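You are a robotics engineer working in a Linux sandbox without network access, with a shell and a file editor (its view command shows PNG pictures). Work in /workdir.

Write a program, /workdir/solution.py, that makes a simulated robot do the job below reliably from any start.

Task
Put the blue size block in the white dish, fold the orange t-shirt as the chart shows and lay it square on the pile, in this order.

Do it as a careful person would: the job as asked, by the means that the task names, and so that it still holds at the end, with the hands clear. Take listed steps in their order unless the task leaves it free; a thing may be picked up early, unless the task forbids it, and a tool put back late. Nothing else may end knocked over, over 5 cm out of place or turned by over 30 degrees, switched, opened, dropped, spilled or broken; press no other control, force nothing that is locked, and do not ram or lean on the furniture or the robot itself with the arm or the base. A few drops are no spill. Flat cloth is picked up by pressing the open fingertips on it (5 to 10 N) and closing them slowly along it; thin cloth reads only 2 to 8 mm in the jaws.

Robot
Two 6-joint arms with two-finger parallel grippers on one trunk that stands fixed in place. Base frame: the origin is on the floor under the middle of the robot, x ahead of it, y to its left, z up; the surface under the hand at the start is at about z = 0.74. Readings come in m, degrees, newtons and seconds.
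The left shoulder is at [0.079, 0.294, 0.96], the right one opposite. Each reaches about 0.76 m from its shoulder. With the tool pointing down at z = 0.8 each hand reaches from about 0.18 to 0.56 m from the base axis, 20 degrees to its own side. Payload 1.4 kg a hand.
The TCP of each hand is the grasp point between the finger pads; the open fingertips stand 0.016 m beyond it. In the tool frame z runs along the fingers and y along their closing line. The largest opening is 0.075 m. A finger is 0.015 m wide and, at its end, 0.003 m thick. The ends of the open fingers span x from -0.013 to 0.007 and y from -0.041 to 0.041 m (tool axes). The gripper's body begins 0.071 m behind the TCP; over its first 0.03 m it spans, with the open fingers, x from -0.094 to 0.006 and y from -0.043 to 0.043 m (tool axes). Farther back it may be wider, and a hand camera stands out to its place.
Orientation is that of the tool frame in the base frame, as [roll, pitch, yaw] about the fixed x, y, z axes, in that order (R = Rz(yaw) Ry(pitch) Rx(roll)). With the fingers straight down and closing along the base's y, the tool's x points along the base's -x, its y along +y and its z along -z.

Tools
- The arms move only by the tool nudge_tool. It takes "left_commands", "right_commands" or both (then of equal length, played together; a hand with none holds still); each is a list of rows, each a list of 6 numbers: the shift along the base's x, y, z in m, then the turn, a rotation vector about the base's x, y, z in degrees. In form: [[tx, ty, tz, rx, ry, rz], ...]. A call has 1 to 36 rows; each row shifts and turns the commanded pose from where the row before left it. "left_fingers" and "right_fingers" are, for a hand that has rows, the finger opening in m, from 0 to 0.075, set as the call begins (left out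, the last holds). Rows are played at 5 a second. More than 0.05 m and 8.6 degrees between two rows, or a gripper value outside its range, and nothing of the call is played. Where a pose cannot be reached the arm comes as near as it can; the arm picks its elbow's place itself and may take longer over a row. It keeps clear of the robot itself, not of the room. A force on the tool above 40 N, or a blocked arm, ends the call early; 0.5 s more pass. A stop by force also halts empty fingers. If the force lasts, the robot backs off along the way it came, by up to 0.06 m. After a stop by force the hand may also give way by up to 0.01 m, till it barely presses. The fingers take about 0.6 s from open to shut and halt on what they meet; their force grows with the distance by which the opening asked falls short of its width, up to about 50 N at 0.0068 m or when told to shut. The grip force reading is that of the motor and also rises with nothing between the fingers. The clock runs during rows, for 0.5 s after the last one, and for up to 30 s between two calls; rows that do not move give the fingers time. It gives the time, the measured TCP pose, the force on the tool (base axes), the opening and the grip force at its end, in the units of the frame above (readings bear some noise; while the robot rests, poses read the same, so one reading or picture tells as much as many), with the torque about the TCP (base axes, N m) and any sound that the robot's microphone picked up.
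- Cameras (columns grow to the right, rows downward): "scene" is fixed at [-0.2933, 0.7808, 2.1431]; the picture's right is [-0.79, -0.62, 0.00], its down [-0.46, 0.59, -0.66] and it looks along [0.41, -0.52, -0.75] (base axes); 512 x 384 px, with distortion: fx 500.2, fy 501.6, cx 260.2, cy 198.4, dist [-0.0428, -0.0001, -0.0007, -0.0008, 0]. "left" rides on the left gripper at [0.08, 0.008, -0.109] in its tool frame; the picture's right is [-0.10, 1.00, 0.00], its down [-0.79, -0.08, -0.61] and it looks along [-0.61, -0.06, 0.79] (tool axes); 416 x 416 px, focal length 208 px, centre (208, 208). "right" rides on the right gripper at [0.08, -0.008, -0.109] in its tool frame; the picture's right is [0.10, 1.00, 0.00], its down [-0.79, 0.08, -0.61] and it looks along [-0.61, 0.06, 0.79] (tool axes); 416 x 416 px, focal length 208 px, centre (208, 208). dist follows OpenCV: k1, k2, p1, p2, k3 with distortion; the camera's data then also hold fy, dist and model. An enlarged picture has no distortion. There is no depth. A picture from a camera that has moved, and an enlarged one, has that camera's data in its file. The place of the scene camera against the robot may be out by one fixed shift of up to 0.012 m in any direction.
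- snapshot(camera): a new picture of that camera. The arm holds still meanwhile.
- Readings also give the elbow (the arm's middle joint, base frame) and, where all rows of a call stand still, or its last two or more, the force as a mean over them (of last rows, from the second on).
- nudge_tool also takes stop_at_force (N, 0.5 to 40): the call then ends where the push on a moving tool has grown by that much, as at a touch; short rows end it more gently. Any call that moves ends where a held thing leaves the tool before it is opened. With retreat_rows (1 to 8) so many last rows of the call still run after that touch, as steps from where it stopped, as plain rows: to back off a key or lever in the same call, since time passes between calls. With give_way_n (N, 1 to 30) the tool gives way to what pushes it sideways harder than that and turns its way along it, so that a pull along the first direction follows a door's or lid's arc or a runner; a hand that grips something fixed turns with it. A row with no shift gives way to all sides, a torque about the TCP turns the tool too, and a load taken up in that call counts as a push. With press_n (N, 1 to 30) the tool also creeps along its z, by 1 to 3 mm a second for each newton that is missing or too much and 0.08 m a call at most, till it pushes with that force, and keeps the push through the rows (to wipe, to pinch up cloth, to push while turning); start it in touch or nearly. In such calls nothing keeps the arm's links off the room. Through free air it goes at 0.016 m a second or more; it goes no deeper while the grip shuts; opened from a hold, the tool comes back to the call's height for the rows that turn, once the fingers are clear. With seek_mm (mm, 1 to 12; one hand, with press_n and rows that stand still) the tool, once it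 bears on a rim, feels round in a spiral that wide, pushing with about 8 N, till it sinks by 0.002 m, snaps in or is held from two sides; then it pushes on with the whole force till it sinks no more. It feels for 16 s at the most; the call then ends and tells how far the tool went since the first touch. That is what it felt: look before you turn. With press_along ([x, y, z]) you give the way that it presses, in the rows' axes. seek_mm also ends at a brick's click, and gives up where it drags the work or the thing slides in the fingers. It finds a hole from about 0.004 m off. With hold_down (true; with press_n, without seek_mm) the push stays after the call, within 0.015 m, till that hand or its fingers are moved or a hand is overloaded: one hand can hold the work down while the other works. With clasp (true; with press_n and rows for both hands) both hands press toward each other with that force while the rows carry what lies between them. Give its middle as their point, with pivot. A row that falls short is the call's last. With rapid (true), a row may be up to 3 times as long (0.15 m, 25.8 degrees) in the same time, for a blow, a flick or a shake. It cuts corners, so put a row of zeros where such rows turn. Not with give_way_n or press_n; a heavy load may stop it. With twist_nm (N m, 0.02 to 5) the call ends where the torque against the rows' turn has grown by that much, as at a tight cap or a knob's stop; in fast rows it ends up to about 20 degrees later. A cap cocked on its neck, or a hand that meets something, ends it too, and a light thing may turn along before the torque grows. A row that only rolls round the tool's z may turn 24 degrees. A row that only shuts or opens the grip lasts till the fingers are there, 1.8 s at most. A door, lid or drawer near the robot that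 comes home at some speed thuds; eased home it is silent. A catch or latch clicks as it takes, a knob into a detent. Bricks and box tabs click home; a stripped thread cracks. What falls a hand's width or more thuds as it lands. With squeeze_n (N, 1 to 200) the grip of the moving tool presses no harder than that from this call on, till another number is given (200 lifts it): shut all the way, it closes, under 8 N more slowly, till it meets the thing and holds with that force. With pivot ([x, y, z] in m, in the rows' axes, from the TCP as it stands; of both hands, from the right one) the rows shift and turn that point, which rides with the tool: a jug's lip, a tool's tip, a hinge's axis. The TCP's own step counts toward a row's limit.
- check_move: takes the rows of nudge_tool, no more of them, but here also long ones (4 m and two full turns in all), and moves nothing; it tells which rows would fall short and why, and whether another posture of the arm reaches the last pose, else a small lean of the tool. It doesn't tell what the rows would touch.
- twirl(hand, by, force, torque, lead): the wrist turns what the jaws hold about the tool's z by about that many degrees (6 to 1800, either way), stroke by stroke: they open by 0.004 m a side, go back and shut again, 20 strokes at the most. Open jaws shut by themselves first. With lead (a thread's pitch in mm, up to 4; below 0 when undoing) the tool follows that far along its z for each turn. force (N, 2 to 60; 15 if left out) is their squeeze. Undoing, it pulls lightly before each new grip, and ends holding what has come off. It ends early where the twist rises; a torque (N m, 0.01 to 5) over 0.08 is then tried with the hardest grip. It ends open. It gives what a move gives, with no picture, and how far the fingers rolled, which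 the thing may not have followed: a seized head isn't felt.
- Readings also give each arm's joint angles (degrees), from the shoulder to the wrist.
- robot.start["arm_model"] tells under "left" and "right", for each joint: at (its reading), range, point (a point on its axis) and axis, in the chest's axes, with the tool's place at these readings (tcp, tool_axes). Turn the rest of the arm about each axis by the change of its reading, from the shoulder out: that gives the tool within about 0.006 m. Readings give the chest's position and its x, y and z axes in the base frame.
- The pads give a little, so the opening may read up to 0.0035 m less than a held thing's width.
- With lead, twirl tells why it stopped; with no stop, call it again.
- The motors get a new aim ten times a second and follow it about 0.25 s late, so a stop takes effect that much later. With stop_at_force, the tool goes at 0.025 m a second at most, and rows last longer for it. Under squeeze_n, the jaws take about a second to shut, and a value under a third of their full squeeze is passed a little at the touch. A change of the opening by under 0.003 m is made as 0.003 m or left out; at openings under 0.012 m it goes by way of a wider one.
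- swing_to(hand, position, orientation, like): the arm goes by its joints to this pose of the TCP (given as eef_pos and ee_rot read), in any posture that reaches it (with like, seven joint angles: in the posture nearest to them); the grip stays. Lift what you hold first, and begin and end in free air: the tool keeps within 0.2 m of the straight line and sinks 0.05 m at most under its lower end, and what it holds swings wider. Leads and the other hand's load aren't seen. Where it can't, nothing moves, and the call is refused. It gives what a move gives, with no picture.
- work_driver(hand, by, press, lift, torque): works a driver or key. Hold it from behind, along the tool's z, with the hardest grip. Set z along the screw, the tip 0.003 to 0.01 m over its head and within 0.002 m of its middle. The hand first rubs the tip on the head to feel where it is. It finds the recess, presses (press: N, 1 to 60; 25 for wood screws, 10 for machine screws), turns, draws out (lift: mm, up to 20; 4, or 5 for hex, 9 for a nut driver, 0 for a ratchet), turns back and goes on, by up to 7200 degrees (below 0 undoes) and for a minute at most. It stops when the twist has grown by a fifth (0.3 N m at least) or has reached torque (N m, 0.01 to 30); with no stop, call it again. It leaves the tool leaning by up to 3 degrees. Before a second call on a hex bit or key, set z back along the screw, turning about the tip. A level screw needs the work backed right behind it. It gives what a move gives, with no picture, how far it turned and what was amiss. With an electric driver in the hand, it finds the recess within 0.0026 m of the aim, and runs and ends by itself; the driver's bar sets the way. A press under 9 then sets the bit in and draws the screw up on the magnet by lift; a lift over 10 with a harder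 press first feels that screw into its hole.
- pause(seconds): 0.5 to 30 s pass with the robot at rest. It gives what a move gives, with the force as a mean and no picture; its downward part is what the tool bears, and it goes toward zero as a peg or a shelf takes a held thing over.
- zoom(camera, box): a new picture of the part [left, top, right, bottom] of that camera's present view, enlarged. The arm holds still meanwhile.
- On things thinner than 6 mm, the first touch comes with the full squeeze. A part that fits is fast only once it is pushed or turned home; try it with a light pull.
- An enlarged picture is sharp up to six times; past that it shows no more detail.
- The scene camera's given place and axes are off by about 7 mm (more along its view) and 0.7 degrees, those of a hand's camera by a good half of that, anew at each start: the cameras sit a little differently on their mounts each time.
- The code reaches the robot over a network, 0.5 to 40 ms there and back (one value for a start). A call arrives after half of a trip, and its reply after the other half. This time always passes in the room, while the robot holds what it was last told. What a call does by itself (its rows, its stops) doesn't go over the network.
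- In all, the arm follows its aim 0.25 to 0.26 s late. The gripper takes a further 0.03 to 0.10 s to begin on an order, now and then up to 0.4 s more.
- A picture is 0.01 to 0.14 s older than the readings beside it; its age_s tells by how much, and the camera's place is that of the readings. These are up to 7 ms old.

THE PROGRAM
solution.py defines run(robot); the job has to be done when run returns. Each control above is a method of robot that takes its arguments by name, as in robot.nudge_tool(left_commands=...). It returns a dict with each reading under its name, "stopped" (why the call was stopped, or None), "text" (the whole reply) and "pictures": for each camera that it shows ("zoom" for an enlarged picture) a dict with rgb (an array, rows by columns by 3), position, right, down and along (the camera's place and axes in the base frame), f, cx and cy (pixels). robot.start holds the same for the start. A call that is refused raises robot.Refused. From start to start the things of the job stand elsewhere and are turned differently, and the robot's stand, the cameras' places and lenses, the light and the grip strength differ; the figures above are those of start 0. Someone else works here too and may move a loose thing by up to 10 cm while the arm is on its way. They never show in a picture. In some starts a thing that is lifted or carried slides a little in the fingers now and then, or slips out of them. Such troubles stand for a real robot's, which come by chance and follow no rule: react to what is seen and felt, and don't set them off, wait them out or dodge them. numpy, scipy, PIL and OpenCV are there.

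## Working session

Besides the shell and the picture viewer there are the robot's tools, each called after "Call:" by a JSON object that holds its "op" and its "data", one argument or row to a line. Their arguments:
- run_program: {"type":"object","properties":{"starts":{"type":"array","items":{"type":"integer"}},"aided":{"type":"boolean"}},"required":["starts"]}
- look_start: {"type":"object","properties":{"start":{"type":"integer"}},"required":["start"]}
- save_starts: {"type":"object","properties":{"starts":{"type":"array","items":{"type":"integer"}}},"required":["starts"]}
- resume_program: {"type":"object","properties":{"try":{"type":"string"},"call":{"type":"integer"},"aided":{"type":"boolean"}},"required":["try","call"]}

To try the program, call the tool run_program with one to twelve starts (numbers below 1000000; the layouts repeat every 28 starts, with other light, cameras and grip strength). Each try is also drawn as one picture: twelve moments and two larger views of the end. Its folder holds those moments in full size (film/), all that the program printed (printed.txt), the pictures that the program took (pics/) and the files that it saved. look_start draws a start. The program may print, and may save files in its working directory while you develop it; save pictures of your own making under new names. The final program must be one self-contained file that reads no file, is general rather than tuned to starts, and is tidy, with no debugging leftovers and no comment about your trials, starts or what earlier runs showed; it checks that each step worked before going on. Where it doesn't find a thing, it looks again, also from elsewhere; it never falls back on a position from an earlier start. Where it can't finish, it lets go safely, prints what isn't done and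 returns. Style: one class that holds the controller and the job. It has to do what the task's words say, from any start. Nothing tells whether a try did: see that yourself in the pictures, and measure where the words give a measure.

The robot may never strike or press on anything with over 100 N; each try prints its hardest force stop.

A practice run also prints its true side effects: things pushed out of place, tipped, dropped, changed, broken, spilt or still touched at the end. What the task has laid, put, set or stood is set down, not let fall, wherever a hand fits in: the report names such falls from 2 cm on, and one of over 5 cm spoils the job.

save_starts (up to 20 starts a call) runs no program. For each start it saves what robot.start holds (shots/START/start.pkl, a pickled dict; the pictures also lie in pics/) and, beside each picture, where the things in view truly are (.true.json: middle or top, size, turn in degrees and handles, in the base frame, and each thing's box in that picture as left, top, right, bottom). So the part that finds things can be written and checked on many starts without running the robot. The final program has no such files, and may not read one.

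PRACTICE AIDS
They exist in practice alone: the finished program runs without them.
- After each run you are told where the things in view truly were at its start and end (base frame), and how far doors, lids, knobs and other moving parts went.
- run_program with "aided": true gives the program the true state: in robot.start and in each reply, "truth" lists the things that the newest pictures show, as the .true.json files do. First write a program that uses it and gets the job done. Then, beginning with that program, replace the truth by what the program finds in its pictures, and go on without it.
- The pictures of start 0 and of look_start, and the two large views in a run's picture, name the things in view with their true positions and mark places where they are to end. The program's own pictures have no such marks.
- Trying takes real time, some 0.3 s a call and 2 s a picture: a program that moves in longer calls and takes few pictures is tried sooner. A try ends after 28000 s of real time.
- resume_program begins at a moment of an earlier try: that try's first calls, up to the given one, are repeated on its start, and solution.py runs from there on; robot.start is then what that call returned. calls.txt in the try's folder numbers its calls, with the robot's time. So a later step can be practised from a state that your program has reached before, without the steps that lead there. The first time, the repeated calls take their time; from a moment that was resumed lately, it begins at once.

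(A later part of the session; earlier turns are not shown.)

```bash
cd /workdir && cat src/a_geom.py src/c_ctrl.py
```

```text
"""Put the size block in the dish, fold the t-shirt as the chart shows and lay it on the pile."""
import cv2
import numpy as np
from scipy import ndimage
from scipy.optimize import least_squares, minimize
from scipy.spatial.transform import Rotation

HANDS = ("left", "right")
SIDE = {"left": 1, "right": -1}
UP = np.array([0.0, 0.0, 1.0])
TABLE = 0.74                    # height of the table top
TIP = 0.016                     # how far the fingertips stand beyond the TCP
WIDE = 0.075                    # largest opening of the fingers
ROW_SHIFT, ROW_TURN = 0.049, 8.4
ROOM = 0.012                    # kept between an arm and what it must not touch
NEAREST = 0.21                  # the least x at which fingers on the table keep clear of the trunk
APART = 0.024                   # kept between the two arms

# ---------------------------------------------------------------- the arms

UPPER_ARM, FOREARM, ELBOW_BEND = 0.264, 0.2522, np.radians(13.76)
SHOULDER_OUT, WRIST, HAND, HAND_OFFSET = 0.02, 0.074, 0.1664, 0.0438
JOINT_RANGE = np.radians([[-148, 173], [-88, 118], [2, 175], [-88, 88], [2, 178], [-118, 118]])
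HOME = np.radians([0, 25, 90, 65, 90, 0])       # the posture in which the TCP reads true
# The left arm's bulk as balls: the link (in the order of links()), the centre on it and the radius in mm.
BALLS = np.array([(0, 0, 30, -5, 16), (0, 0, -30, -5, 16), (0, -32, 25, -42, 20), (0, -32, -25, -42, 20),
                  (0, -12, 25, -80, 22), (0, -12, -25, -80, 22), (0, -76, 38, -76, 24), (0, -76, -38, -76, 24),
                  (0, -44, 0, -125, 32), (0, 30, 4, -128, 12), (0, 58, 5, -124, 12), (0, 85, 7, -120, 18),
                  (1, 0, 0, 7, 38), (1, -68, -9, 9, 27), (2, -61, 0, 59, 35), (2, 0, -6, 18, 46),
                  (3, -2, -7, -22, 47), (3, 4, 0, -67, 30), (3, -14, -3, -118, 28), (3, -12, 0, -170, 30),
                  (3, -26, -46, -208, 34), (4, -3, -10, -4, 53), (4, 2, -5, -48, 46), (4, 0, 0, -121, 40),
                  (4, 0, 0, -180, 41)], float)
RADII = BALLS[:, 4] / 1000
FORE, WRISTS = slice(0, 17), slice(4, 17)       # the balls up to the forearm, with and without the fingers
# Boxes, each as its centre, yaw and half sizes.
TRUNK = [((0.0, 0.0, 0.0), 0, (0.169, 0.435, 0.881)), ((0.0, 0.0, 0.0), 0, (0.08, 0.4, 0.95))]
TABLE_TOP = ((0.5, 0.0, 0.0), 0, (1.0, 1.5, TABLE))
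# How readily a tool gives way: in yaw, in the level of its fingertips, in its lean, and in place.
FREELY = np.r_[np.radians([25, 25, 25]), 0.001, 0.001, 0.001]
LEVEL = np.r_[np.radians([15, 4, 25]), 0.001, 0.001, 0.001]
DOWN = np.diag([-1.0, 1.0, -1.0])
CAMERA = np.array([0.08, 0.0, -0.125])         # a hand camera's place from the fingertips, in the tool's axes
# The open gripper as the left hand's camera sees it; the right one is its mirror image.
GRIPPER_OUTLINE = np.array([(46, 288), (98, 230), (145, 176), (165, 178), (172, 270), (260, 266),
                            (254, 170), (274, 166), (312, 206), (367, 240), (400, 295), (352, 350),
                            (352, 385), (300, 416), (140, 416), (92, 350)])


def unit(v):
    v = np.asarray(v, float)
    return v / (np.linalg.norm(v, axis=-1, keepdims=True) + 1e-12)


def heading(degrees):
    """The level unit vector at this angle from the base's x."""
    return np.array([np.cos(np.radians(degrees)), np.sin(np.radians(degrees))])


def bearing(v):
    return float(np.degrees(np.arctan2(v[1], v[0])))


def wrap(degrees, period=360.0):
    return (degrees + period / 2) % period - period / 2


def at(xy, height):
    """The point this high over the table."""
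    return np.array([xy[0], xy[1], TABLE + height])


def turn(vector):
    return Rotation.from_rotvec(vector).as_matrix()


def leaning(toward, degrees):
    """The turn that swings downward fingers out toward a bearing."""
    x, y = heading(toward)
    return turn(np.multiply.outer(np.radians(degrees), [y, -x, 0.0]))


def pointing(yaw, lean=0.0, toward=None):
    """Fingers down, closing across the bearing yaw, then leaned (toward yaw, unless told)."""
    return leaning(yaw if toward is None else toward, lean) @ turn(np.radians(yaw) * UP) @ DOWN


def shoulder(hand):
    return np.array([0.06, 0.3 * SIDE[hand], 0.96])


def outward(hand, place):
    """The bearing from an arm's shoulder to a place."""
    return bearing(np.asarray(place)[:2] - shoulder(hand)[:2])


def links(hand, q):
    """The origins and axes of tool, outer wrist, inner wrist, forearm and upper arm, for one posture or a stack."""
    side = SIDE[hand]
    q = np.moveaxis(np.asarray(q)[..., None], -2, 0)
    out = np.cos(q[0]) * [1, 0, 0] - side * np.sin(q[0]) * [0, 1, 0]
    across = np.cos(q[0]) * [0, 1, 0] + side * np.sin(q[0]) * [1, 0, 0]

    def link(angle):
        return out * np.sin(angle) + UP * np.cos(angle)

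    forearm, pitch = q[1] + q[2] - ELBOW_BEND, q[1] + q[2] + q[3]
    swing, roll = side * (q[4] - np.pi / 2), -side * q[5]
    z = link(pitch) * np.cos(swing) + across * np.sin(swing)
    x0, y0 = link(pitch + np.pi / 2), across * np.cos(swing) - link(pitch) * np.sin(swing)
    x, y = x0 * np.cos(roll) + y0 * np.sin(roll), y0 * np.cos(roll) - x0 * np.sin(roll)
    elbow = shoulder(hand) + SHOULDER_OUT * out + UPPER_ARM * link(q[1])
    inner = elbow + FOREARM * link(forearm)
    outer = inner + WRIST * link(pitch)
    axes = [(x, y, z), (x0, y0, z)] + [(link(angle + np.pi / 2), across, link(angle)) for angle in (pitch, forearm, q[1])]
    return (np.stack([outer + HAND * z + HAND_OFFSET * x, outer, inner, inner, elbow], axis=-2),
            np.stack([np.stack(three, axis=-1) for three in axes], axis=-3))


def forward_kinematics(hand, q):
    origins, axes = links(hand, q)
    return origins[0], axes[0]


def ball_centres(hand, q):
    origins, axes = links(hand, q)
    link = BALLS[:, 0].astype(int)
    offsets = BALLS[:, 1:4] * [1, SIDE[hand], 1] / 1000
    return origins[..., link, :] + np.einsum("...kij,kj->...ki", axes[..., link, :, :], offsets)


def box_distance(points, centre, yaw, half):
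    c, s = heading(yaw)
    beyond = np.abs((points - centre) @ [[c, -s, 0], [s, c, 0], [0, 0, 1]]) - half
    return np.linalg.norm(np.maximum(beyond, 0), axis=-1) + np.minimum(beyond.max(-1), 0)


def inverse_kinematics(hand, place, axes):
    """Joint angles for a stack of tool poses, and how far the wrist is from the bounds of its reach."""
    side, x, z = SIDE[hand], axes[..., 0], axes[..., 2]
    wrist = place - HAND * z - HAND_OFFSET * x - shoulder(hand)
    azimuth = np.arctan2(wrist[..., 1], wrist[..., 0])
    c, s = np.cos(azimuth), np.sin(azimuth)
    pitch = np.arctan2(z[..., 0] * c + z[..., 1] * s, z[..., 2]) % (2 * np.pi)
    radius = np.hypot(wrist[..., 0], wrist[..., 1])
    out, up = radius - SHOULDER_OUT - WRIST * np.sin(pitch), wrist[..., 2] - WRIST * np.cos(pitch)
    span = np.hypot(out, up)
    elbow = np.arccos(np.clip((span ** 2 - UPPER_ARM ** 2 - FOREARM ** 2) / (2 * UPPER_ARM * FOREARM), -1, 1))
    lift = np.arctan2(out, up) - np.arctan2(FOREARM * np.sin(elbow), UPPER_ARM + FOREARM * np.cos(elbow))
    x0 = np.stack([np.cos(pitch) * c, np.cos(pitch) * s, -np.sin(pitch)], axis=-1)
    roll = np.arctan2(-(x0 * axes[..., 1]).sum(-1), (x0 * x).sum(-1))
    swing = np.arcsin(np.clip(z[..., 1] * c - z[..., 0] * s, -1, 1))
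    q = np.stack([-side * azimuth, lift, elbow + ELBOW_BEND, pitch - lift - elbow - ELBOW_BEND,
                  np.pi / 2 + side * swing, -side * roll], axis=-1)
    return q, np.stack([UPPER_ARM + FOREARM - span, span - 0.09, radius - 0.06], axis=-1)


# ---------------------------------------------------------------- the cameras

def camera_axes(picture):
    return np.array([picture["right"], picture["down"], picture["along"]], float)


def project(picture, points):
    """Where points of the base frame show in a hand camera's picture."""
    seen = (np.asarray(points, float) - picture["position"]) @ camera_axes(picture).T
    depth = np.maximum(seen[..., 2:], 1e-3)
    return picture["f"] * seen[..., :2] / depth + [picture["cx"] - 0.5, picture["cy"] - 0.5]


def sight_lines(picture, pixels):
    """The directions, in the camera's own axes, in which it sees these pixels."""
    flat = (np.asarray(pixels, float) - [picture["cx"] - 0.5, picture["cy"] - 0.5]) / picture["f"]
    return unit(np.concatenate([flat, np.ones_like(flat[..., :1])], axis=-1))


def unproject(picture, pixels, height):
    """The places (x, y), this high over the table, that show at these pixels."""
    rays = sight_lines(picture, pixels) @ camera_axes(picture)
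    origin = np.asarray(picture["position"], float)
    return (origin + rays * (TABLE + height - origin[2]) / np.minimum(rays[..., 2:], -1e-3))[..., :2]


def free_view(picture):
    """The part of a hand camera's picture that is hidden neither by its gripper nor by the other arm."""
    mask = np.ones((416, 416), np.uint8)
    cv2.fillPoly(mask, [GRIPPER_OUTLINE.astype(np.int32)], 0)
    mask = mask[:, ::SIDE[picture["hand"]]].copy()
    for centre, radius in zip(picture.get("other_arm", []), RADII + 0.008):
        depth = (centre - picture["position"]) @ picture["along"]
        if depth > 1.5 * radius:
            spread = picture["f"] * radius * np.linalg.norm(centre - picture["position"]) / depth ** 2
            cv2.circle(mask, project(picture, centre).astype(int).tolist(), int(spread), 0, -1)
    return mask


class Grid:
    """A plan of part of the table: rows run toward the robot, columns toward its right."""

    def __init__(self, x, y, step):
        self.corner, self.step = np.array([x[1], y[1]]), step
        self.shape = (round((x[1] - x[0]) / step), round((y[1] - y[0]) / step))
        self.places = self.corner - step * np.moveaxis(np.indices(self.shape), 0, -1)

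    def place(self, pixels):
        return self.corner - self.step * np.asarray(pixels, float)[..., ::-1]

    def pixel(self, places):
        return ((self.corner - np.asarray(places, float)[..., :2]) / self.step)[..., ::-1]

    def warp(self, picture, image, height):
        """An image in the picture's own pixels, as it lies on a level plane this high over the table."""
        points = np.concatenate([self.places, np.full(self.shape + (1,), TABLE + height)], axis=-1)
        return cv2.remap(image, project(picture, points).astype(np.float32), None, cv2.INTER_LINEAR)

    def fill(self, outline):
        mask = np.zeros(self.shape, np.uint8)
        cv2.fillPoly(mask, [np.round(self.pixel(outline) * 16).astype(np.int32)], 1, shift=4)
        return mask > 0

    def read(self, image, places):
        pixels = self.pixel(places)
        return ndimage.map_coordinates(image, [pixels[..., 1], pixels[..., 0]], order=1, mode="nearest")

    def outline(self, mask):
        contours = cv2.findContours(mask.astype(np.uint8), cv2.RETR_EXTERNAL, cv2.CHAIN_APPROX_NONE)[0]
        return self.place(max(contours, key=cv2.contourArea)[:, 0])


def landmarks(picture):
    """Distinct spots of a picture, described as seen from above: pixels, rough places, descriptors."""
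    grid = Grid((0.1, 1.05), (-0.5, 0.8), 0.0016)
    grey = np.log(grid.warp(picture, picture["rgb"], 0.01).astype(np.float32).mean(2) + 12)
    grey = np.clip((grey - cv2.blur(grey, (61, 61))) * 130 + 128, 0, 255).astype(np.uint8)
    free = cv2.erode(grid.warp(picture, free_view(picture), 0.01), np.ones((13, 13), np.uint8))
    sift = cv2.SIFT_create(1200, contrastThreshold=0.02)
    spots = list({spot.pt: spot for spot in sift.detect(grey, free)}.values())
    if len(spots) < 3:
        return np.zeros((0, 2)), np.zeros((0, 2)), np.zeros((0, 128))
    for spot in spots:
        spot.angle = 0
    spots, looks = sift.compute(grey, spots)
    places = grid.place([spot.pt for spot in spots])
    pixels = project(picture, np.c_[places, np.full(len(places), TABLE + 0.01)])
    return pixels, places, np.sqrt(looks / (looks.sum(1, keepdims=True) + 1e-9))


def pair_landmarks(first, second):
    """The indices of the landmarks that two pictures have in common."""
    if min(len(first[0]), len(second[0])) < 3:
        return np.zeros(0, int), np.zeros(0, int)
    alike = first[2] @ second[2].T
    alike[np.linalg.norm(first[1][:, None] - second[1][None], axis=2) > 0.2] = 0
    best = alike.argmax(1)
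    runner_up, winner = np.sqrt(2 - 2 * np.minimum(np.sort(alike, 1)[:, -2:], 1)).T
    sure = (winner < 0.75 * runner_up) & (winner < 0.45) & (alike.argmax(0)[best] == np.arange(len(best)))
    return np.nonzero(sure)[0], best[sure]


SHORT = "out of reach"
PARKED = {"left": (at((0.32, 0.4), 0.27), pointing(0)), "right": (at((0.25, -0.28), 0.245), pointing(30))}


class Trouble(Exception):
    """A step did not work."""


class ShirtFolder:
    """The controller of both arms, and the job."""

    def __init__(self, robot):
        self.robot = robot
        self.reading = robot.start
        # For each arm: the offsets of its six joints, and the shift and turn of its camera's mount.
        self.errors = {hand: np.zeros(12) for hand in HANDS}
        self.shifts = {hand: np.zeros(3) for hand in HANDS}
        self.opening = {hand: WIDE for hand in HANDS}
        self.obstacles = {"table": TABLE_TOP}
        self.apart = APART
        self.take_up_readings()

    # ------------------------------------------------------------ read poses and true poses

    def read_pose(self, hand):
        angles = self.reading[hand + "_ee_rot"]
        return (np.array(self.reading[hand + "_eef_pos"], float),
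                Rotation.from_euler("xyz", angles, degrees=True).as_matrix())

    def joints(self, hand):
        return np.radians(self.reading[hand + "_joint angles"])[[0, 1, 3, 4, 5, 6]]

    def gap(self, hand):
        return self.reading[hand + "_finger_gap"]

    @staticmethod
    def home_shift(hand, errors):
        return forward_kinematics(hand, HOME)[0] - forward_kinematics(hand, HOME + errors[:6])[0]

    def true_pose(self, hand):
        """Where the middle between the fingertips truly is, and the tool's axes."""
        place, axes = forward_kinematics(hand, self.joints(hand) + self.errors[hand][:6])
        return place + self.shifts[hand] + TIP * axes[:, 2], axes

    def take_up_readings(self):
        self.commanded = {hand: self.read_pose(hand) for hand in HANDS}
        self.aim = {hand: self.true_pose(hand) for hand in HANDS}
        self.give = np.zeros(12)

    def corrected(self, picture, errors=None):
        """The picture, with its camera where the arm's errors truly put it."""
        hand, q, given = picture["hand"], picture["joints"], picture["given"]
        errors = self.errors[hand] if errors is None else errors
        read_place, read_axes = forward_kinematics(hand, q)
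        place, axes = forward_kinematics(hand, q + errors[:6])
        mount = read_axes.T @ (np.asarray(given["position"]) - read_place) + errors[6:9]
        right, down, along = (axes @ turn(errors[9:]) @ read_axes.T @ camera_axes(given).T).T
        return dict(picture, position=place + self.home_shift(hand, errors) + axes @ mount,
                    right=right, down=down, along=along)

    # ------------------------------------------------------------ moving

    def postures(self, aims, ways):
        """For a stack of ways for the tools to give way: their axes, the joint readings and the room that is lacking."""
        tools, joints, balls, room = {}, {}, [], []
        for hand, way in zip(HANDS, np.moveaxis(ways, 1, 0)):
            place, axes = aims[hand]
            yaw, tilt, lean = (turn(way[:, [k]] * axis) for k, axis in enumerate(np.eye(3)[[2, 0, 1]]))
            tools[hand] = axes = yaw @ axes @ tilt @ lean
            q, reach = inverse_kinematics(hand, place + way[:, 3:] - TIP * axes[..., 2] - self.shifts[hand], axes)
            joints[hand] = q - self.errors[hand][:6]
            truly, as_read = ball_centres(hand, np.stack([q, joints[hand]]))
            truly = truly + self.shifts[hand]
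            balls.append(np.stack([truly, as_read], axis=1))
            room += [reach, 0.17 * (joints[hand] - JOINT_RANGE[:, 0]), 0.17 * (JOINT_RANGE[:, 1] - joints[hand])]
            room += [box_distance(as_read[:, FORE], *box) - RADII[FORE] for box in TRUNK]
            room += [box_distance(truly[:, WRISTS], *box) - RADII[WRISTS] for box in self.obstacles.values()]
        left, right = balls
        squares = (left ** 2).sum(-1)[..., None] + (right ** 2).sum(-1)[:, :, None] - 2 * left @ right.swapaxes(2, 3)
        room.append((np.sqrt(squares) - RADII - RADII[:, None]).min(axis=(1, 2)) + ROOM - self.apart)
        return tools, joints, np.maximum(ROOM - np.concatenate(room, axis=1), 0)

    def give_way(self, aims, ease, start):
        """How the tools best turn aside to reach their places and keep clear; with their axes and joint readings."""
        known = {}

        def costs(give):
            if give.tobytes() not in known:
                probes = give + 1e-4 * np.eye(13, 12, -1)
                known[give.tobytes()] = np.c_[probes, self.postures(aims, probes.reshape(-1, 2, 6) * ease)[2] / 0.003]
            return known[give.tobytes()]

        give = np.zeros(12)
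        tools, joints, lacking = self.postures(aims, give.reshape(1, 2, 6))
        if lacking.any():
            give = least_squares(lambda x: costs(x)[0], start, lambda x: (costs(x)[1:] - costs(x)[0]).T / 1e-4,
                                 method="lm", x_scale=np.ones(12), ftol=3e-3, max_nfev=25).x
            tools, joints, _ = self.postures(aims, give.reshape(1, 2, 6) * ease)
        return give, {hand: tools[hand][0] for hand in HANDS}, {hand: joints[hand][0] for hand in HANDS}

    def level_tools(self, **poses):
        """The axes nearest to those of the poses that the hands can take there with their fingertips as level."""
        tools = self.give_way({**self.aim, **poses}, LEVEL, np.zeros(12))[1]
        return {hand: tools[hand] for hand in poses}

    def commands_for(self, aims):
        self.give, _, joints = self.give_way(aims, FREELY, self.give)
        return {hand: forward_kinematics(hand, joints[hand]) for hand in HANDS}

    @staticmethod
    def between(start, end, share):
        swing = Rotation.from_matrix(end[1] @ start[1].T).as_rotvec()
        return start[0] + share * (end[0] - start[0]), turn(share * swing) @ start[1]

    @staticmethod
    def step(start, end):
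        return np.r_[end[0] - start[0], Rotation.from_matrix(end[1] @ start[1].T).as_rotvec(degrees=True)]

    def plan(self, legs):
        """The commanded poses, row by row, for legs of the form ({hand: (place, axes)}, speed); and where each leg ends."""
        poses, ends = [dict(self.commanded)], []

        def rows_needed(starts, goals, shift):
            steps = np.array([self.step(starts[hand], goals[hand]) for hand in HANDS]).reshape(2, 2, 3)
            return max(1, int(np.ceil((np.linalg.norm(steps, axis=2) / [shift, ROW_TURN]).max() - 1e-6)))

        def part_way(starts, goals, share):
            return {hand: self.between(starts[hand], goals[hand], share) for hand in HANDS}

        for goals, speed in legs:
            starts = dict(self.aim)
            self.aim.update({hand: (np.array(place, float), axes) for hand, (place, axes) in goals.items()})
            count = rows_needed(starts, self.aim, min(speed / 5, ROW_SHIFT))
            for k in range(1, count + 1):
                last, pose = poses[-1], self.commands_for(part_way(starts, self.aim, k / count))
                parts = rows_needed(last, pose, ROW_SHIFT)
                poses += [part_way(last, pose, j / parts) for j in range(1, parts + 1)]
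            ends.append(len(poses) - 1)
        return poses, ends

    def play(self, poses, fingers):
        """Take the tools through these poses. Returns why that was stopped, or None."""
        self.opening.update(fingers)
        for first in range(0, len(poses) - 1, 36):
            part = poses[first:first + 37]
            call = {hand + "_commands": [np.round(self.step(a[hand], b[hand]), 6).tolist()
                                         for a, b in zip(part, part[1:])] for hand in HANDS}
            if first == 0:
                call.update({hand + "_fingers": float(width) for hand, width in fingers.items()})
            self.reading = self.robot.nudge_tool(**call)
            self.commanded = dict(part[-1])
            if self.reading["stopped"] or SHORT in self.reading["text"]:
                self.take_up_readings()
                return self.reading["stopped"] or SHORT
        return None

    def move(self, *legs, fingers=None, wait=0, rest=0):
        """Play legs, with still rows before (wait) and after (rest); the fingers move as the call begins.

        Where a row falls short, the rest is planned anew with the arms farther apart. Returns why it ended early, or None."""
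        legs = legs or [({}, 0.1)]
        for more in (0.0, 0.012, 0.024):
            self.apart = APART + more
            poses, ends = self.plan(legs)
            stopped = self.play(poses[:1] * wait + poses + poses[-1:] * rest, fingers or {})
            if stopped != SHORT:
                break
            row = np.argmin([sum(np.linalg.norm(pose[hand][0] - self.commanded[hand][0]) for hand in HANDS) for pose in poses])
            legs, fingers, wait = legs[np.searchsorted(ends, row):], None, 0
        self.apart = APART
        return stopped

    # ------------------------------------------------------------ looking

    def snap(self, hand):
        """A picture from a hand's camera, once its arm has come to rest."""
        if np.abs(inverse_kinematics(hand, *self.commanded[hand])[0] - self.joints(hand)).max() > np.radians(1):
            self.move(rest=2)
        given = self.robot.snapshot(camera=hand)["pictures"][hand]
        other = HANDS[hand == "left"]
        other_arm = ball_centres(other, self.joints(other) + self.errors[other][:6]) + self.shifts[other]
        return self.corrected(dict(given, hand=hand, joints=self.joints(hand), given=given, other_arm=other_arm))

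    def look(self, **poses):
        """Take the hands to these poses, and a picture with each; empty fingers open out of the view."""
        self.move((poses, 0.25), fingers={hand: WIDE for hand in poses if 0 < self.opening[hand] < WIDE}, rest=1)
        return [self.snap(hand) for hand in poses]

    def look_at(self, hand, place, yaw, lean, distance):
        """A picture with this place in the middle of what the fingers leave free."""
        axes = pointing(yaw, lean)
        return self.look(**{hand: (place - axes @ (CAMERA + distance * unit([-0.17, 0, 1])), axes)})[0]

    def park(self, *hands):
        self.move(({hand: PARKED[hand] for hand in hands}, 0.25))

    def survey(self, shift=0.0):
        """Pictures of the whole work place, from postures that differ in every joint."""
        stations = [  # x, y, height and yaw of the left hand, then of the right
            ((0.25, 0.20, 0.28, 0), (0.25, -0.20, 0.28, 0)),
            ((0.27, 0.35, 0.36, 0), (0.25, -0.28, 0.36, 15)),
            ((0.42, 0.28, 0.27, -25), (0.42, -0.25, 0.26, 10)),
            ((0.38, 0.38, 0.26, -75), (0.40, -0.15, 0.22, -30)),
            ((0.30, 0.12, 0.28, -60), (0.33, -0.30, 0.24, 60)),
            ((0.36, 0.10, 0.24, 15), (0.25, -0.22, 0.20, 25)),
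            ((0.48, 0.30, 0.20, 0), (0.33, -0.08, 0.26, 75)),
            ((0.30, 0.45, 0.28, -10), (0.28, -0.02, 0.30, 35))]
        pictures = []
        for station in stations:
            pictures += self.look(**{hand: (at((x + shift, y), height - TIP), pointing(yaw))
                                     for hand, (x, y, height, yaw) in zip(HANDS, station)})
        return pictures

    def calibrate(self, pictures):
        """Find the arms' errors that make the lines of sight to the same spots meet."""
        marks = [landmarks(picture) for picture in pictures]
        index, lines = [[], []], [[], []]
        for i in range(len(pictures)):
            for j in range(i):
                for k, (n, chosen) in enumerate(zip((i, j), pair_landmarks(marks[i], marks[j]))):
                    index[k] += [n] * len(chosen)
                    lines[k] += list(sight_lines(pictures[n], marks[n][0][chosen]))
        if len(index[0]) < 60:
            return False
        index, lines = np.array(index), np.array(lines)
        spread = np.tile(np.r_[np.radians([0.6, 0.6, 0.6, 3, 2.5, 2.5]), [0.003] * 3, np.radians([0.3] * 3)], 2)

        def misses(x):
            errors = dict(zip(HANDS, (x * spread).reshape(2, 12)))
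            cameras = [self.corrected(picture, errors[picture["hand"]]) for picture in pictures]
            origin = np.array([camera["position"] for camera in cameras])
            a, b = np.einsum("kni,knij->knj", lines, np.array([camera_axes(c) for c in cameras])[index])
            base = origin[index[1]] - origin[index[0]]
            scale = np.sqrt((np.cross(a, base) ** 2).sum(1) + (np.cross(b, base) ** 2).sum(1))
            return pictures[0]["f"] * (np.cross(a, b) * base).sum(1) / scale

        x = np.zeros(24)
        for tolerance in (8, 3, 1):
            def residuals(x):
                miss = misses(x) / tolerance
                return np.r_[0.5 * np.sign(miss) * np.sqrt(np.log1p(miss ** 2)), x]
            x = least_squares(residuals, x, max_nfev=10).x
        if np.median(np.abs(misses(x))) > 1.5:
            return False
        self.errors = dict(zip(HANDS, (x * spread).reshape(2, 12)))
        self.shifts = {hand: self.home_shift(hand, self.errors[hand]) for hand in HANDS}
        self.aim = {hand: self.true_pose(hand) for hand in HANDS}
        return True
```

```bash
cd /workdir && cat src/b_see.py src/b_things.py dev/dev.py dev/common.py dev/e18.py t7.py t3.py lg.sh
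```

```text
# ---------------------------------------------------------------- what the pictures show

def colours(picture):
    """The red, green and blue of a picture, without its camera's colour cast."""
    rgb = cv2.GaussianBlur(picture["rgb"].astype(np.float32), (0, 0), 0.6) + 4
    grey = (free_view(picture) > 0) & (rgb.min(2) > 0.6 * rgb.max(2)) & (rgb.max(2) > 70)
    if grey.sum() > 2000:
        rgb = rgb / np.median(rgb[grey] / rgb[grey].mean(1, keepdims=True), axis=0)
    return np.moveaxis(rgb, 2, 0)


def excess(first, second, full):
    return np.clip((first - second) / (first + second) / full, 0, 1).astype(np.float32)


def orangeness(picture):
    red, green, blue = colours(picture)
    return excess(red, np.maximum(green, blue), 0.24)


def blueness(picture):
    red, green, blue = colours(picture)
    return excess(blue, np.maximum(red, green) + 8, 0.24)


def brightness(picture):
    return np.log(cv2.GaussianBlur(picture["rgb"].astype(np.float32).mean(2), (0, 0), 0.7) + 12)


def layers(pictures, grid, height, measure):
    """A measure of each picture, laid out on the grid at this height over the table; masked where it is hidden."""
    free = [255 * cv2.erode(free_view(picture), np.ones((7, 7), np.uint8), borderValue=0) for picture in pictures]
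    return np.ma.array([grid.warp(picture, measure(picture), height) for picture in pictures],
                       mask=[grid.warp(picture, view, height) < 250 for picture, view in zip(pictures, free)])


def sharpness(pictures, grid, height):
    """How large each cell of the grid shows in each picture."""
    cameras = np.array([picture["position"] for picture in pictures])[:, None, None]
    above = cameras[..., 2] - TABLE - height
    return above / np.hypot(np.linalg.norm(grid.places - cameras[..., :2], axis=-1), above) ** 3


def plan_view(pictures, grid, height, measure=orangeness):
    """A measure laid out on the grid, each cell from the pictures that see it best; 0 where none does."""
    return np.ma.average(layers(pictures, grid, height, measure), 0, sharpness(pictures, grid, height) ** 4).filled(0)


def rectangle(centre, yaw, length, width):
    along, across = heading(yaw) * length / 2, heading(yaw + 90) * width / 2
    return np.asarray(centre)[:2] + np.array([along + across, along - across, -along - across, -along + across])


def largest_patch(mask):
    labels, count = ndimage.label(mask)
    return labels == np.bincount(labels.ravel())[1:].argmax() + 1 if count else mask


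class Frame:
    """Places on a garment: u across it, v from its lower end toward the collar, which lies at the bearing yaw."""

    def __init__(self, origin, yaw, height=0.0):
        self.origin, self.yaw, self.height = np.array(origin, float), float(yaw), height
        self.axes = np.array([heading(yaw - 90), heading(yaw)])

    def place(self, uv):
        return self.origin + np.asarray(uv, float) @ self.axes

    def uv(self, places):
        return (np.asarray(places, float)[..., :2] - self.origin) @ self.axes.T


# Half of the spread shirt: hem, armpit, cuff, shoulder, neck and collar.
HALF_PATTERN = np.array([(0.168, 0.0), (0.171, 0.28), (0.2, 0.257), (0.255, 0.34), (0.152, 0.437),
                         (0.066, 0.471), (0.056, 0.484), (0.03, 0.475)])
PATTERN = np.r_[HALF_PATTERN, HALF_PATTERN[::-1] * [-1, 1]]
LENGTH = HALF_PATTERN[:, 1].max()


def signed_distance(grid, mask):
    """For each cell, how far it lies outside the mask."""
    return grid.step * (ndimage.distance_transform_edt(~mask) - ndimage.distance_transform_edt(mask))


def fit_pattern(outline, guess):
    """The frame of the spread shirt that has this outline; turned-over edges count little."""
    grid = Grid((-0.4, 0.4), (-0.15, 0.65), 0.002)
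    outside = signed_distance(grid, grid.fill(PATTERN))

    def cost(x):
        miss = grid.read(outside, Frame(x[:2] / 100, x[2]).uv(outline)) / 0.005
        return np.where(miss > 0, np.hypot(miss, 1) - 1, 0.4 * np.log1p(miss ** 2)).mean()

    start = np.r_[guess.origin * 100, guess.yaw]
    x = minimize(cost, start, method="Nelder-Mead", options={"initial_simplex": start + 3 * np.eye(4, 3)}).x
    return Frame(x[:2] / 100, x[2])


def extent(values, others, levels):
    """The least and the greatest of the values, among the places whose other coordinate is at each of these levels."""
    near = np.abs(others - np.asarray(levels, float)[:, None]) < 0.003
    values = np.ma.array(np.broadcast_to(values, near.shape), mask=~near)
    return values.min(1).filled(0), values.max(1).filled(0)


def fit_band(places, yaw):
    """The frame, width and length of a folded garment that covers these places, its collar near the bearing yaw."""
    frame = Frame(places.mean(0), yaw)
    for _ in range(3):
        u, v = frame.uv(places).T
        levels = np.linspace(v.min() + 0.03, v.max() - 0.05, 16)
        left, right = extent(u, v, levels)
        slope, middle = np.polyfit(levels, (left + right) / 2, 1)
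        frame = Frame(frame.place([middle, 0]), frame.yaw - np.degrees(np.arctan(slope)))
    u, v = frame.uv(places).T
    end = np.median(extent(v, u, np.linspace(-0.06, 0.06, 9))[0])
    return Frame(frame.place([0, end]), frame.yaw), np.median(right - left), v.max() - end


def mean_over(image, grid, outline):
    """For each cell, the image's mean over an outline that is given from that cell."""
    reach = grid.step * np.ceil(np.abs(outline).max() / grid.step + 1)
    kernel = Grid((-reach - grid.step, reach), (-reach - grid.step, reach), grid.step).fill(outline).astype(np.float32)
    return cv2.filter2D(image.astype(np.float32), -1, kernel / kernel.sum(), borderType=cv2.BORDER_CONSTANT)


def best_frame(grid, score, yaws):
    """The frame in which a score, given for all cells at each yaw, is highest; and that score."""
    for _ in range(2):
        scores = np.array([score(yaw) for yaw in yaws])
        k, row, column = np.unravel_index(scores.argmax(), scores.shape)
        frame = Frame(grid.places[row, column], yaws[k])
        yaws = frame.yaw + np.arange(-4, 4.1)
    return frame, scores.max()


def around(place, reach, step=0.002):
    return Grid((place[0] - reach, place[0] + reach), (place[1] - reach, place[1] + reach), step)


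WORK_PLACE = Grid((0.12, 0.85), (-0.5, 0.7), 0.002)
BLOCK = np.array([0.034, 0.06, 0.02])           # the size of each thing: ahead, across and up
DISH = np.array([0.082, 0.117, 0.02])
PILE = np.array([0.232, 0.196, 0.041])
CUFF = 0.095


def find_table_edge(pictures):
    """The x from which on the table is free, or None."""
    grid = Grid((0.05, 0.4), (-0.25, 0.4), 0.002)
    shades = layers(pictures, grid, 0, brightness)
    steps = np.ma.median(np.ma.median(np.abs(shades[:, 2:] - shades[:, :-2]), 0), 1).filled(0)
    return grid.places[1 + np.argmax(steps > 0.5 * steps.max()), 0, 0] if steps.max() > 0.06 else None


def find_pile(pictures, grid=WORK_PLACE):
    """The middle of the pile and the bearing of its collars, or None."""
    coloured = layers(pictures, grid, 0.032, lambda picture: cv2.morphologyEx(
        orangeness(picture) + blueness(picture), cv2.MORPH_CLOSE, np.ones((5, 5))))
    solid = ndimage.binary_fill_holes(ndimage.binary_closing(coloured.min(0).filled(0) > 0.5, iterations=3))

    def score(yaw):
        inner, outer = (mean_over(solid, grid, rectangle((0, 0), yaw, *PILE[:2] + more)) for more in (-0.02, 0.02))
        return inner - 0.35 * outer

    pile, _ = best_frame(grid, score, np.arange(-48, 49, 6))
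    if solid[grid.fill(rectangle(pile.origin, pile.yaw, *PILE[:2]))].mean() < 0.8:
        return None
    solid &= grid.fill(rectangle(pile.origin, pile.yaw, *PILE[:2] + 0.024))
    frame, _, length = fit_band(grid.places[solid], pile.yaw)
    return Frame(frame.place([0, PILE[0] / 2]), frame.yaw)


def bright_lines(pictures, grid, height, measure):
    """For each cell, from -1 to 1, how much a thin line there is brighter than what lies beside it."""
    shades = layers(pictures, grid, height, measure).filled(np.nan)
    lines = ndimage.gaussian_filter(shades, (0, 0.8, 0.8)) - ndimage.gaussian_filter(shades, (0, 2, 2), truncate=2.5)
    return np.ma.average(np.ma.masked_invalid(np.tanh(lines / 0.04)), 0, sharpness(pictures, grid, height) ** 2).filled(0)


def find_dish(pictures):
    """The frame of the dish, or None. Its rim shows as a bright line on all sides, its near foot as a dark one."""
    def uncoloured(picture):
        coloured = ndimage.binary_dilation(blueness(picture) + orangeness(picture) > 0.6, iterations=3)
        return np.where(coloured, np.nan, brightness(picture))

    grid = Grid((0.32, 0.85), (-0.5, 0.25), 0.002)
    rim, foot = (bright_lines(pictures, grid, height, uncoloured) for height in (DISH[2], 0))

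    def score(yaw):
        def side(k, beyond=0.0):
            return rectangle(heading(yaw + 90 * k) * (DISH[k % 2] / 2 + beyond), yaw + 90 * k, 0.002, DISH[1 - k % 2] - 0.008)

        sides = [mean_over(rim, grid, side(k)) for k in range(4)]
        floor = mean_over(np.abs(rim), grid, rectangle((0, 0), yaw, *DISH[:2] - 0.03))
        return np.min(sides, 0) + np.mean(sides, 0) * (1 - 1.5 * mean_over(foot, grid, side(2, 0.002))) - floor

    dish, sureness = best_frame(grid, score, np.arange(-90, 90, 6))
    return dish if sureness > 0.45 else None


def blue_patch(picture):
    """The pixels of the block's outline in a picture, or None where it isn't seen whole."""
    free = cv2.erode(free_view(picture), np.ones((5, 5), np.uint8), borderValue=0)
    patch = largest_patch(cv2.morphologyEx((blueness(picture) > 0.5) * free, cv2.MORPH_CLOSE, np.ones((3, 3))) > 0)
    if patch.sum() < 60 or (ndimage.binary_dilation(patch, iterations=2) > free).any():
        return None
    return cv2.convexHull(np.argwhere(patch)[:, ::-1].astype(np.int32))[:, 0]


def find_block(pictures):
    """The frame of the block, on the pile or on the table, or None."""
    sights = [(picture, patch) for picture in pictures for patch in [blue_patch(picture)] if patch is not None]
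    if not sights:
        return None
    ways = heading(np.arange(0, 360, 22.5))

    def misses(x, support):
        corners = [at(xy, support + up) for xy in rectangle(x, x[2], *BLOCK[:2]) for up in (0, BLOCK[2])]
        return np.concatenate([(project(picture, corners) @ ways).max(0) - (patch @ ways).max(0) - 0.5
                               for picture, patch in sights])

    fits = []
    for support in (PILE[2], 0.002):
        middle = np.median([unproject(picture, patch.mean(0), support + 0.01) for picture, patch in sights], axis=0)
        fits += [(least_squares(misses, [*middle, yaw], args=[support], loss="cauchy", f_scale=2, x_scale=[1, 1, 2000]),
                  support) for yaw in (-60, 0, 60)]
    fit, support = min(fits, key=lambda pair: pair[0].cost)
    return Frame(fit.x[:2], wrap(fit.x[2], 180), support) if np.median(np.abs(fit.fun)) < 4 else None


def find_cloth(pictures, pile, height=0.004):
    """The cells of the work place that the shirt covers."""
    box = np.array([at(xy, up) for xy in rectangle(pile.origin, pile.yaw, *PILE[:2] + 0.03) for up in (0, PILE[2])])

    def beside_pile(picture):
        orange = orangeness(picture)
        if ((box - picture["position"]) @ picture["along"]).min() > 0.02:
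            cv2.fillConvexPoly(orange, cv2.convexHull(project(picture, box).astype(np.int32)), 0)
        return orange

    cloth = (plan_view(pictures, WORK_PLACE, height, beside_pile) > 0.5) & ~WORK_PLACE.fill(box[::2])
    cloth[:, WORK_PLACE.places[0, :, 1] < pile.origin[1] - 0.1] = False
    return ndimage.binary_fill_holes(largest_patch(ndimage.binary_opening(cloth, np.ones((7, 7)))))


def find_cuff(cloth):
    """The frame of a sleeve that sticks out of the heap, from the middle of its cuff inward, or None."""
    if not cloth.any():
        return None
    grid = around(WORK_PLACE.places[cloth].mean(0), 0.25)
    cloth = WORK_PLACE.read(cloth.astype(np.float32), grid.places)

    def score(yaw):
        def share(u, v, width, length):
            return mean_over(cloth, grid, rectangle(Frame((0, 0), yaw).place([u, v]), yaw, length, width))

        beside = share(-CUFF / 2 - 0.012, 0.02, 0.016, 0.04) + share(CUFF / 2 + 0.012, 0.02, 0.016, 0.04)
        return share(0, 0.02, CUFF - 0.006, 0.04) - share(0, -0.008, CUFF, 0.016) - beside / 2

    cuff, sureness = best_frame(grid, score, np.arange(-180, 180, 8))
    return cuff if sureness > 0.75 else None


def find_flap_corner(pictures, guess):
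    """The frame of the hem corner that lies on top of the shirt near the guess: u along the hem, v along the side seam."""
    grid = around(guess.origin, 0.15, 0.0015)
    dark = -bright_lines(pictures, grid, 0.012, brightness)
    unlikely = (np.linalg.norm(grid.places - guess.origin, axis=-1) / 0.07) ** 2

    def score(yaw):
        def line(u, v, width, length):
            return mean_over(dark, grid, rectangle(Frame((0, 0), yaw).place([u, v]), yaw, length, width))

        return line(0.003, 0.045, 0.003, 0.08) + line(0.04, 0.015, 0.07, 0.002) + line(0.04, 0, 0.07, 0.001) / 2 - unlikely

    return best_frame(grid, score, guess.yaw + np.arange(-8, 9, 4))[0]

# ======================================================== development only
import pickle, time, base64
STATES=b''
np.set_printoptions(precision=3,suppress=True,linewidth=220)
class Spy:
    def __init__(s,robot): s.r=robot; s.start=robot.start; s.Refused=robot.Refused; s.n=0; s.truth={}; s.take(robot.start)
    def take(s,r):
        for t in r.get('truth') or []:
            if t['name']=='folded orange t-shirt':
                s.truth['pile' if t['centre'][2]>0.76 else 'pile0']=t
            else: s.truth[t['name']+('_top' if 'top' in t else '')]=t
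    def __getattr__(s,k):
        f=getattr(s.r,k)
        def g(**kw):
            s.n+=1; r=f(**kw); s.take(r); return r
        return g
class Dev(ShirtFolder):
    def __init__(s,robot):
        s.lines=[]; s.pics=[]; s.t0=time.time(); s.tag=''
        s.states={}
        super().__init__(Spy(robot))
        s.resumed=False
        for st in (pickle.loads(base64.b64decode(STATES)) if STATES else []):
            if robot.start['time']>0 and np.linalg.norm(st['pos']-np.r_[robot.start['left_eef_pos'],robot.start['right_eef_pos']])<0.006 and abs(st['time']-robot.start['time'])<3:
                s.__dict__.update({k:Frame(*v[1:]) if isinstance(v,tuple) and isinstance(v[0],str) else v for k,v in st['state'].items()});s.robot.truth={**st['truth'],**s.robot.truth};s.robot.n=st['n'];s.resumed=True
                if 'give' not in st['state']: s.shifts={h:s.home_shift(h,s.errors[h]) for h in HANDS};s.aim={h:s.true_pose(h) for h in HANDS}
        assert s.resumed or robot.start['time']==0
    def mark(s):
        s.states[s.robot.n]=pickle.loads(pickle.dumps(dict(state=s.state(),truth=s.robot.truth,n=s.robot.n,time=s.reading['time'],pos=np.r_[s.reading['left_eef_pos'],s.reading['right_eef_pos']])))
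    def say(s,*a):
        s.lines.append(' '.join(map(str,a))); open('log.txt','w').write('\n'.join(s.lines)+'\n')
    def move(s,*legs,**kw):
        r=super().move(*legs,**kw)
        s.say(f"#{s.robot.n} t{s.reading['time']:.1f} rt{time.time()-s.t0:.0f} {s.tag}",*[f"| {h[0]} {s.true_pose(h)[0]} e{((s.read_pose(h)[0]-s.commanded[h][0])*1000).round().astype(int)} gap{s.gap(h)*1000:.1f} {s.angles(h)}" for h in HANDS],r or '',*[l for l in s.reading['text'].split('\n') if not any(k in l for k in ('mean force','_eef','_ee_','_wrist','_finger_','_grip_','_joint','_elbow','chest','time:','joints allow','stops so','truth'))][:3])
        s.mark()
        return r
    def angles(s,h):
        R=s.true_pose(h)[1];y=R[:,1];yaw=bearing(y)-90
        return f" y{wrap(yaw):.0f} l{np.degrees(np.arctan2(R[:2,2]@heading(yaw),-R[2,2])):.0f} t{np.degrees(np.arcsin(y[2])):.0f}"+(f" OFF{off*1000:.0f}" if (off:=np.linalg.norm(s.commanded[h][0]+TIP*s.commanded[h][1][:,2]-forward_kinematics(h,inverse_kinematics(h,s.aim[h][0]-TIP*R[:,2]-s.shifts[h],R)[0]-s.errors[h][:6])[0]-TIP*s.commanded[h][1][:,2]))>0.004 else '')
    def snap(s,hand):
        p=super().snap(hand); s.keep(p); return p
    def keep(s,p):
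        q={k:v for k,v in p.items() if k!='given'}
        if 'given' in p: q['given']={k:v for k,v in p['given'].items() if k!='rgb'}
        q.update(tag=s.tag,call=s.robot.n,truth=dict(s.robot.truth),errors=dict(s.errors)); s.pics.append(q); s.mark()
    def scene(s):
        s.keep(dict(s.robot.snapshot(camera='scene')['pictures']['scene'],hand='scene'))
        if 'orange t-shirt' in s.robot.truth: s.say('   ',s.tag,'truth',s.corners().round(3).tolist(),s.robot.truth['orange t-shirt'].get('lies_open'))
    def corners(s):
        t=s.robot.truth['orange t-shirt']; return np.array(t['own_corners']+[t['neck']])
    def save(s): pickle.dump(s.pics,open('pics.pkl','wb')); pickle.dump(s.states,open('states.pkl','wb'))
    def state(s): return {k:(('Frame',v.origin,v.yaw,v.height) if isinstance(v,Frame) else v) for k,v in s.__dict__.items() if k not in("robot","reading","lines","pics","t0","states","resumed","pictures","cloth")}
def run(robot):
    d=Exp(robot)
    try: d.go()
    except Exception:
        import traceback; d.say(traceback.format_exc()); print(traceback.format_exc().strip().split('\n')[-1][:150])
    finally: d.save()
def tagged(name,tag):
    def f(s,*a,**k):
        old=s.tag;s.tag=tag(s,*a) if callable(tag) else tag
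        try: return getattr(super(Com,s),name)(*a,**k)
        finally: s.tag=old;s.mark()
    return f
class Com(Dev):
    take_stock=tagged('take_stock','survey');move_block=tagged('move_block','block');pick_block=tagged('pick_block','pick');put_block=tagged('put_block','put')
    sleeve_spot=tagged('sleeve_spot','S1');hem_spot=tagged('hem_spot','tip');shake_out=tagged('shake_out','shake');open_flap=tagged('open_flap','H1')
    fold_near_side=tagged('fold_near_side','flat');fold_far_side=tagged('fold_far_side','one')
    fold_in_half=tagged('fold_in_half','strip');stack=tagged('stack','packet')
    def look_at_pile(s):
        old=s.tag;s.tag='pile' if old=='packet' else 'done'
        P=super().look_at_pile();s.scene();s.tag=old;return P
    def overview(s,x,y):
        c=super().overview(x,y);s.tell();return c
    def tell(s):
        if 'orange t-shirt' in s.robot.truth: s.say('   ',s.tag,'truth',s.corners().round(3).tolist(),s.robot.truth['orange t-shirt'].get('lies_open'),s.robot.truth['orange t-shirt']['top_z'])
    def pinch(s,spots,*a):
        r=super().pinch(spots,*a);s.say('PINCH',s.tag,a,[(h[0],round(s.gap(h)*1000,1)) for h in spots]);return r
    def take_side(s,*a):
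        r=super().take_side(*a);s.say('TIPS',s.tag,s.shirt.origin,round(s.shirt.yaw,1),r[0]);return r
    def turn_side_over(s,side,lands,tools):
        s.say('LANDS',{h:np.array(v) for h,v in lands.items()});super().turn_side_over(side,lands,tools)
    def take_end(s,*a):
        r=super().take_end(*a);s.say('END',s.shirt.origin,round(s.shirt.yaw,1),round(r[0],3));return r
    def collar_of(s,F,e):
        old=s.tag;s.tag='collar';v=super().collar_of(F,e);s.scene();s.tag=old
        s.say('COLLAR',np.array([e,v]),'truth',F.uv(s.corners()[4])[1]+0.011 if 'orange t-shirt' in s.robot.truth else None);return v
    def play(s,poses,fingers):
        r=super().play(poses,fingers)
        if r: s.say('STOP',s.tag,s.reading['text'].replace('\n',' ')[-260:] if r==SHORT else r)
        return r
    def zoom(s,point,size=0.12):
        p=s.robot.snapshot(camera='scene')['pictures']['scene'];c=project(p,point);r=size*p['f']/np.linalg.norm(np.array(p['position'])-point)
        c=np.clip(c,[r*4/3,r],[511-r*4/3,383-r]);box=[int(c[0]-r*4/3),int(c[1]-r),int(c[0]+r*4/3),int(c[1]+r)]
        s.keep(dict(s.robot.zoom(camera='scene',box=box)['pictures']['zoom'],hand='zoom'))
class Exp(Com):
    def open_flap(s):
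        s.tag='laid'
        for dx,dy in ((-0.03,0.33),(0.14,0.3)): s.look(left=(at(s.aim['right'][0][:2]+[dx,dy],0.29),pointing(0)))
        s.tell();super().open_flap()
    def lift_off(s,*a,**k):
        if s.tag=='packet' and len(a)>2: s.tag='lay';s.zoom(at(s.pile.origin,0.06),0.17);s.tag='packet'
        super().lift_off(*a,**k)
    def go(s):
        s.work();s.tag='end';s.move(({'right':(at((0.25,-0.45),0.3),pointing(0))},0.25));s.zoom(at(s.pile.origin,0.05),0.15);s.tell()
"""t7.py out step cols run:tag[:k] ... views in the frame self.shirt of that moment, with the ideal outline; k-th group of pictures"""
from lib import *
out,step,cols=sys.argv[1],float(sys.argv[2]),int(sys.argv[3]);ims=[]
class FG(Grid):
    def __init__(s,F,u,v,step):
        s.F=F;s.c=np.array([u[1],v[1]]);s.step=step;s.shape=(round((u[1]-u[0])/step),round((v[1]-v[0])/step))
        s.places=F.place(s.c-step*np.moveaxis(np.indices(s.shape),0,-1))
    def pixel(s,p): return ((s.c-s.F.uv(p))/s.step)[...,::-1]
def groups(P):
    G=[]
    for p in P:
        if G and p['call']-G[-1][-1]['call']<=3 and len(G[-1])<3: G[-1].append(p)
        else: G.append([p])
    return G
for a in sys.argv[4:]:
    r,tags,*k=a.split(':');k=int(k[0]) if k else 0
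    for d in sorted(glob.glob(f'runs/{r}' if 'start' in r else f'runs/{r}_*'),key=lambda d:int(d.split('start')[1]) if os.path.isdir(d) else 0):
      if not os.path.exists(d+'/pics.pkl'): continue
      A=load(d[5:]);ST=pickle.load(open(d+'/states.pkl','rb'))
      for tag in tags.split(','):
        G=groups([p for p in A if p['tag']==tag and p['hand'] in HANDS])
        if len(G)<=k or not G: continue
        P=G[k];c=min([n for n in ST if n>=P[-1]['call']]);F=Frame(*ST[c]['state']['shirt'][1:])
        u,v={'flat':((-.29,.29),(-.04,.53)),'one':((-.15,.29),(-.04,.53)),'packet':((-.15,.15),(-.05,.3))}.get(tag,((-.15,.15),(-.04,.53)))
        g=FG(F,u,v,step);im=mosaic(P,g,0.005)
        if tag in('flat','one'): poly(im,g,F.place(PATTERN),(255,255,0))
        L=0.245 if tag=='packet' else 0.484
        poly(im,g,F.place([(-.1,0),(.1,0),(.1,L),(-.1,L)]))
        t=P[-1]['truth'].get('orange t-shirt')
        if t:
            for n,q in zip(['H1','H2','S2','S1','N'],t['own_corners']+[t['neck']]): dot(im,g,q,name=n)
        label(im,d[5:]+' '+tag);ims.append(im)
mont(ims,cols,out)
"""t3.py out step cols run:tags[:h] ... top views centred on the shirt"""
from lib import *
out,step,cols=sys.argv[1],float(sys.argv[2]),int(sys.argv[3]);ims=[]
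for a in sys.argv[4:]:
    r,tags,*h=a.split(':');h=float(h[0]) if h else 0.005
    for d in sorted(glob.glob(f'runs/{r}' if 'start' in r else f'runs/{r}_*')):
      if not os.path.exists(d+'/pics.pkl'): continue
      A=load(d[5:])
      for tag in tags.split(','):
        P=[p for p in A if p['tag']==tag and p['hand'] in HANDS]
        if not P: continue
        P=[p for p in P if p['call']>P[-1]['call']-8]
        T=P[-1]['truth'];t=T.get('orange t-shirt')
        if h>0.03: c=find_pile(P).origin if 'pile' not in T else T['pile']['centre'];g=Grid((c[0]-.17,c[0]+.17),(c[1]-.16,c[1]+.16),step)
        else:
            m=largest_patch(ndimage.binary_opening((plan_view(P,WORK_PLACE,h)>0.5)&(WORK_PLACE.places[...,1]>-0.02),np.ones((9,9))));c=WORK_PLACE.places[m].mean(0) if m.any() else (0.45,0.2)
            rx,ry={'strip':(.15,.29),'packet':(.15,.18),'one':(.24,.29)}.get(tag,(.3,.3));g=Grid((c[0]-rx,c[0]+rx),(c[1]-ry,c[1]+ry),step)
        im=mosaic(P,g,h)
        if h>0.03 and 'pile' in T: poly(im,g,rectangle(c,T['pile']['yaw'],0.215,0.244))
        if t:
            for n,q in zip(['H1','H2','S2','S1','N'],t['own_corners']+[t['neck']]): dot(im,g,q,name=n)
        label(im,d[5:]+' '+tag);ims.append(im)
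mont(ims,cols,out)
#!/bin/sh
# lg.sh run_start regex [hand]
case "$3" in l) F='s/\| r \[[^]]*\] e\[[^]]*\] gap\S*  y\S* l\S* t\S*//';; r) F='s/\| l \[[^]]*\] e\[[^]]*\] gap\S*  y\S* l\S* t\S*//';; *) F='';; esac
echo "== $1"; grep -E "$2" /workdir/runs/$1/log.txt | sed -E "s/ t[0-9.]+ rt[0-9]+//; $F; s/ +/ /g; s/\b0\././g" | cut -c1-${W:-200}
```

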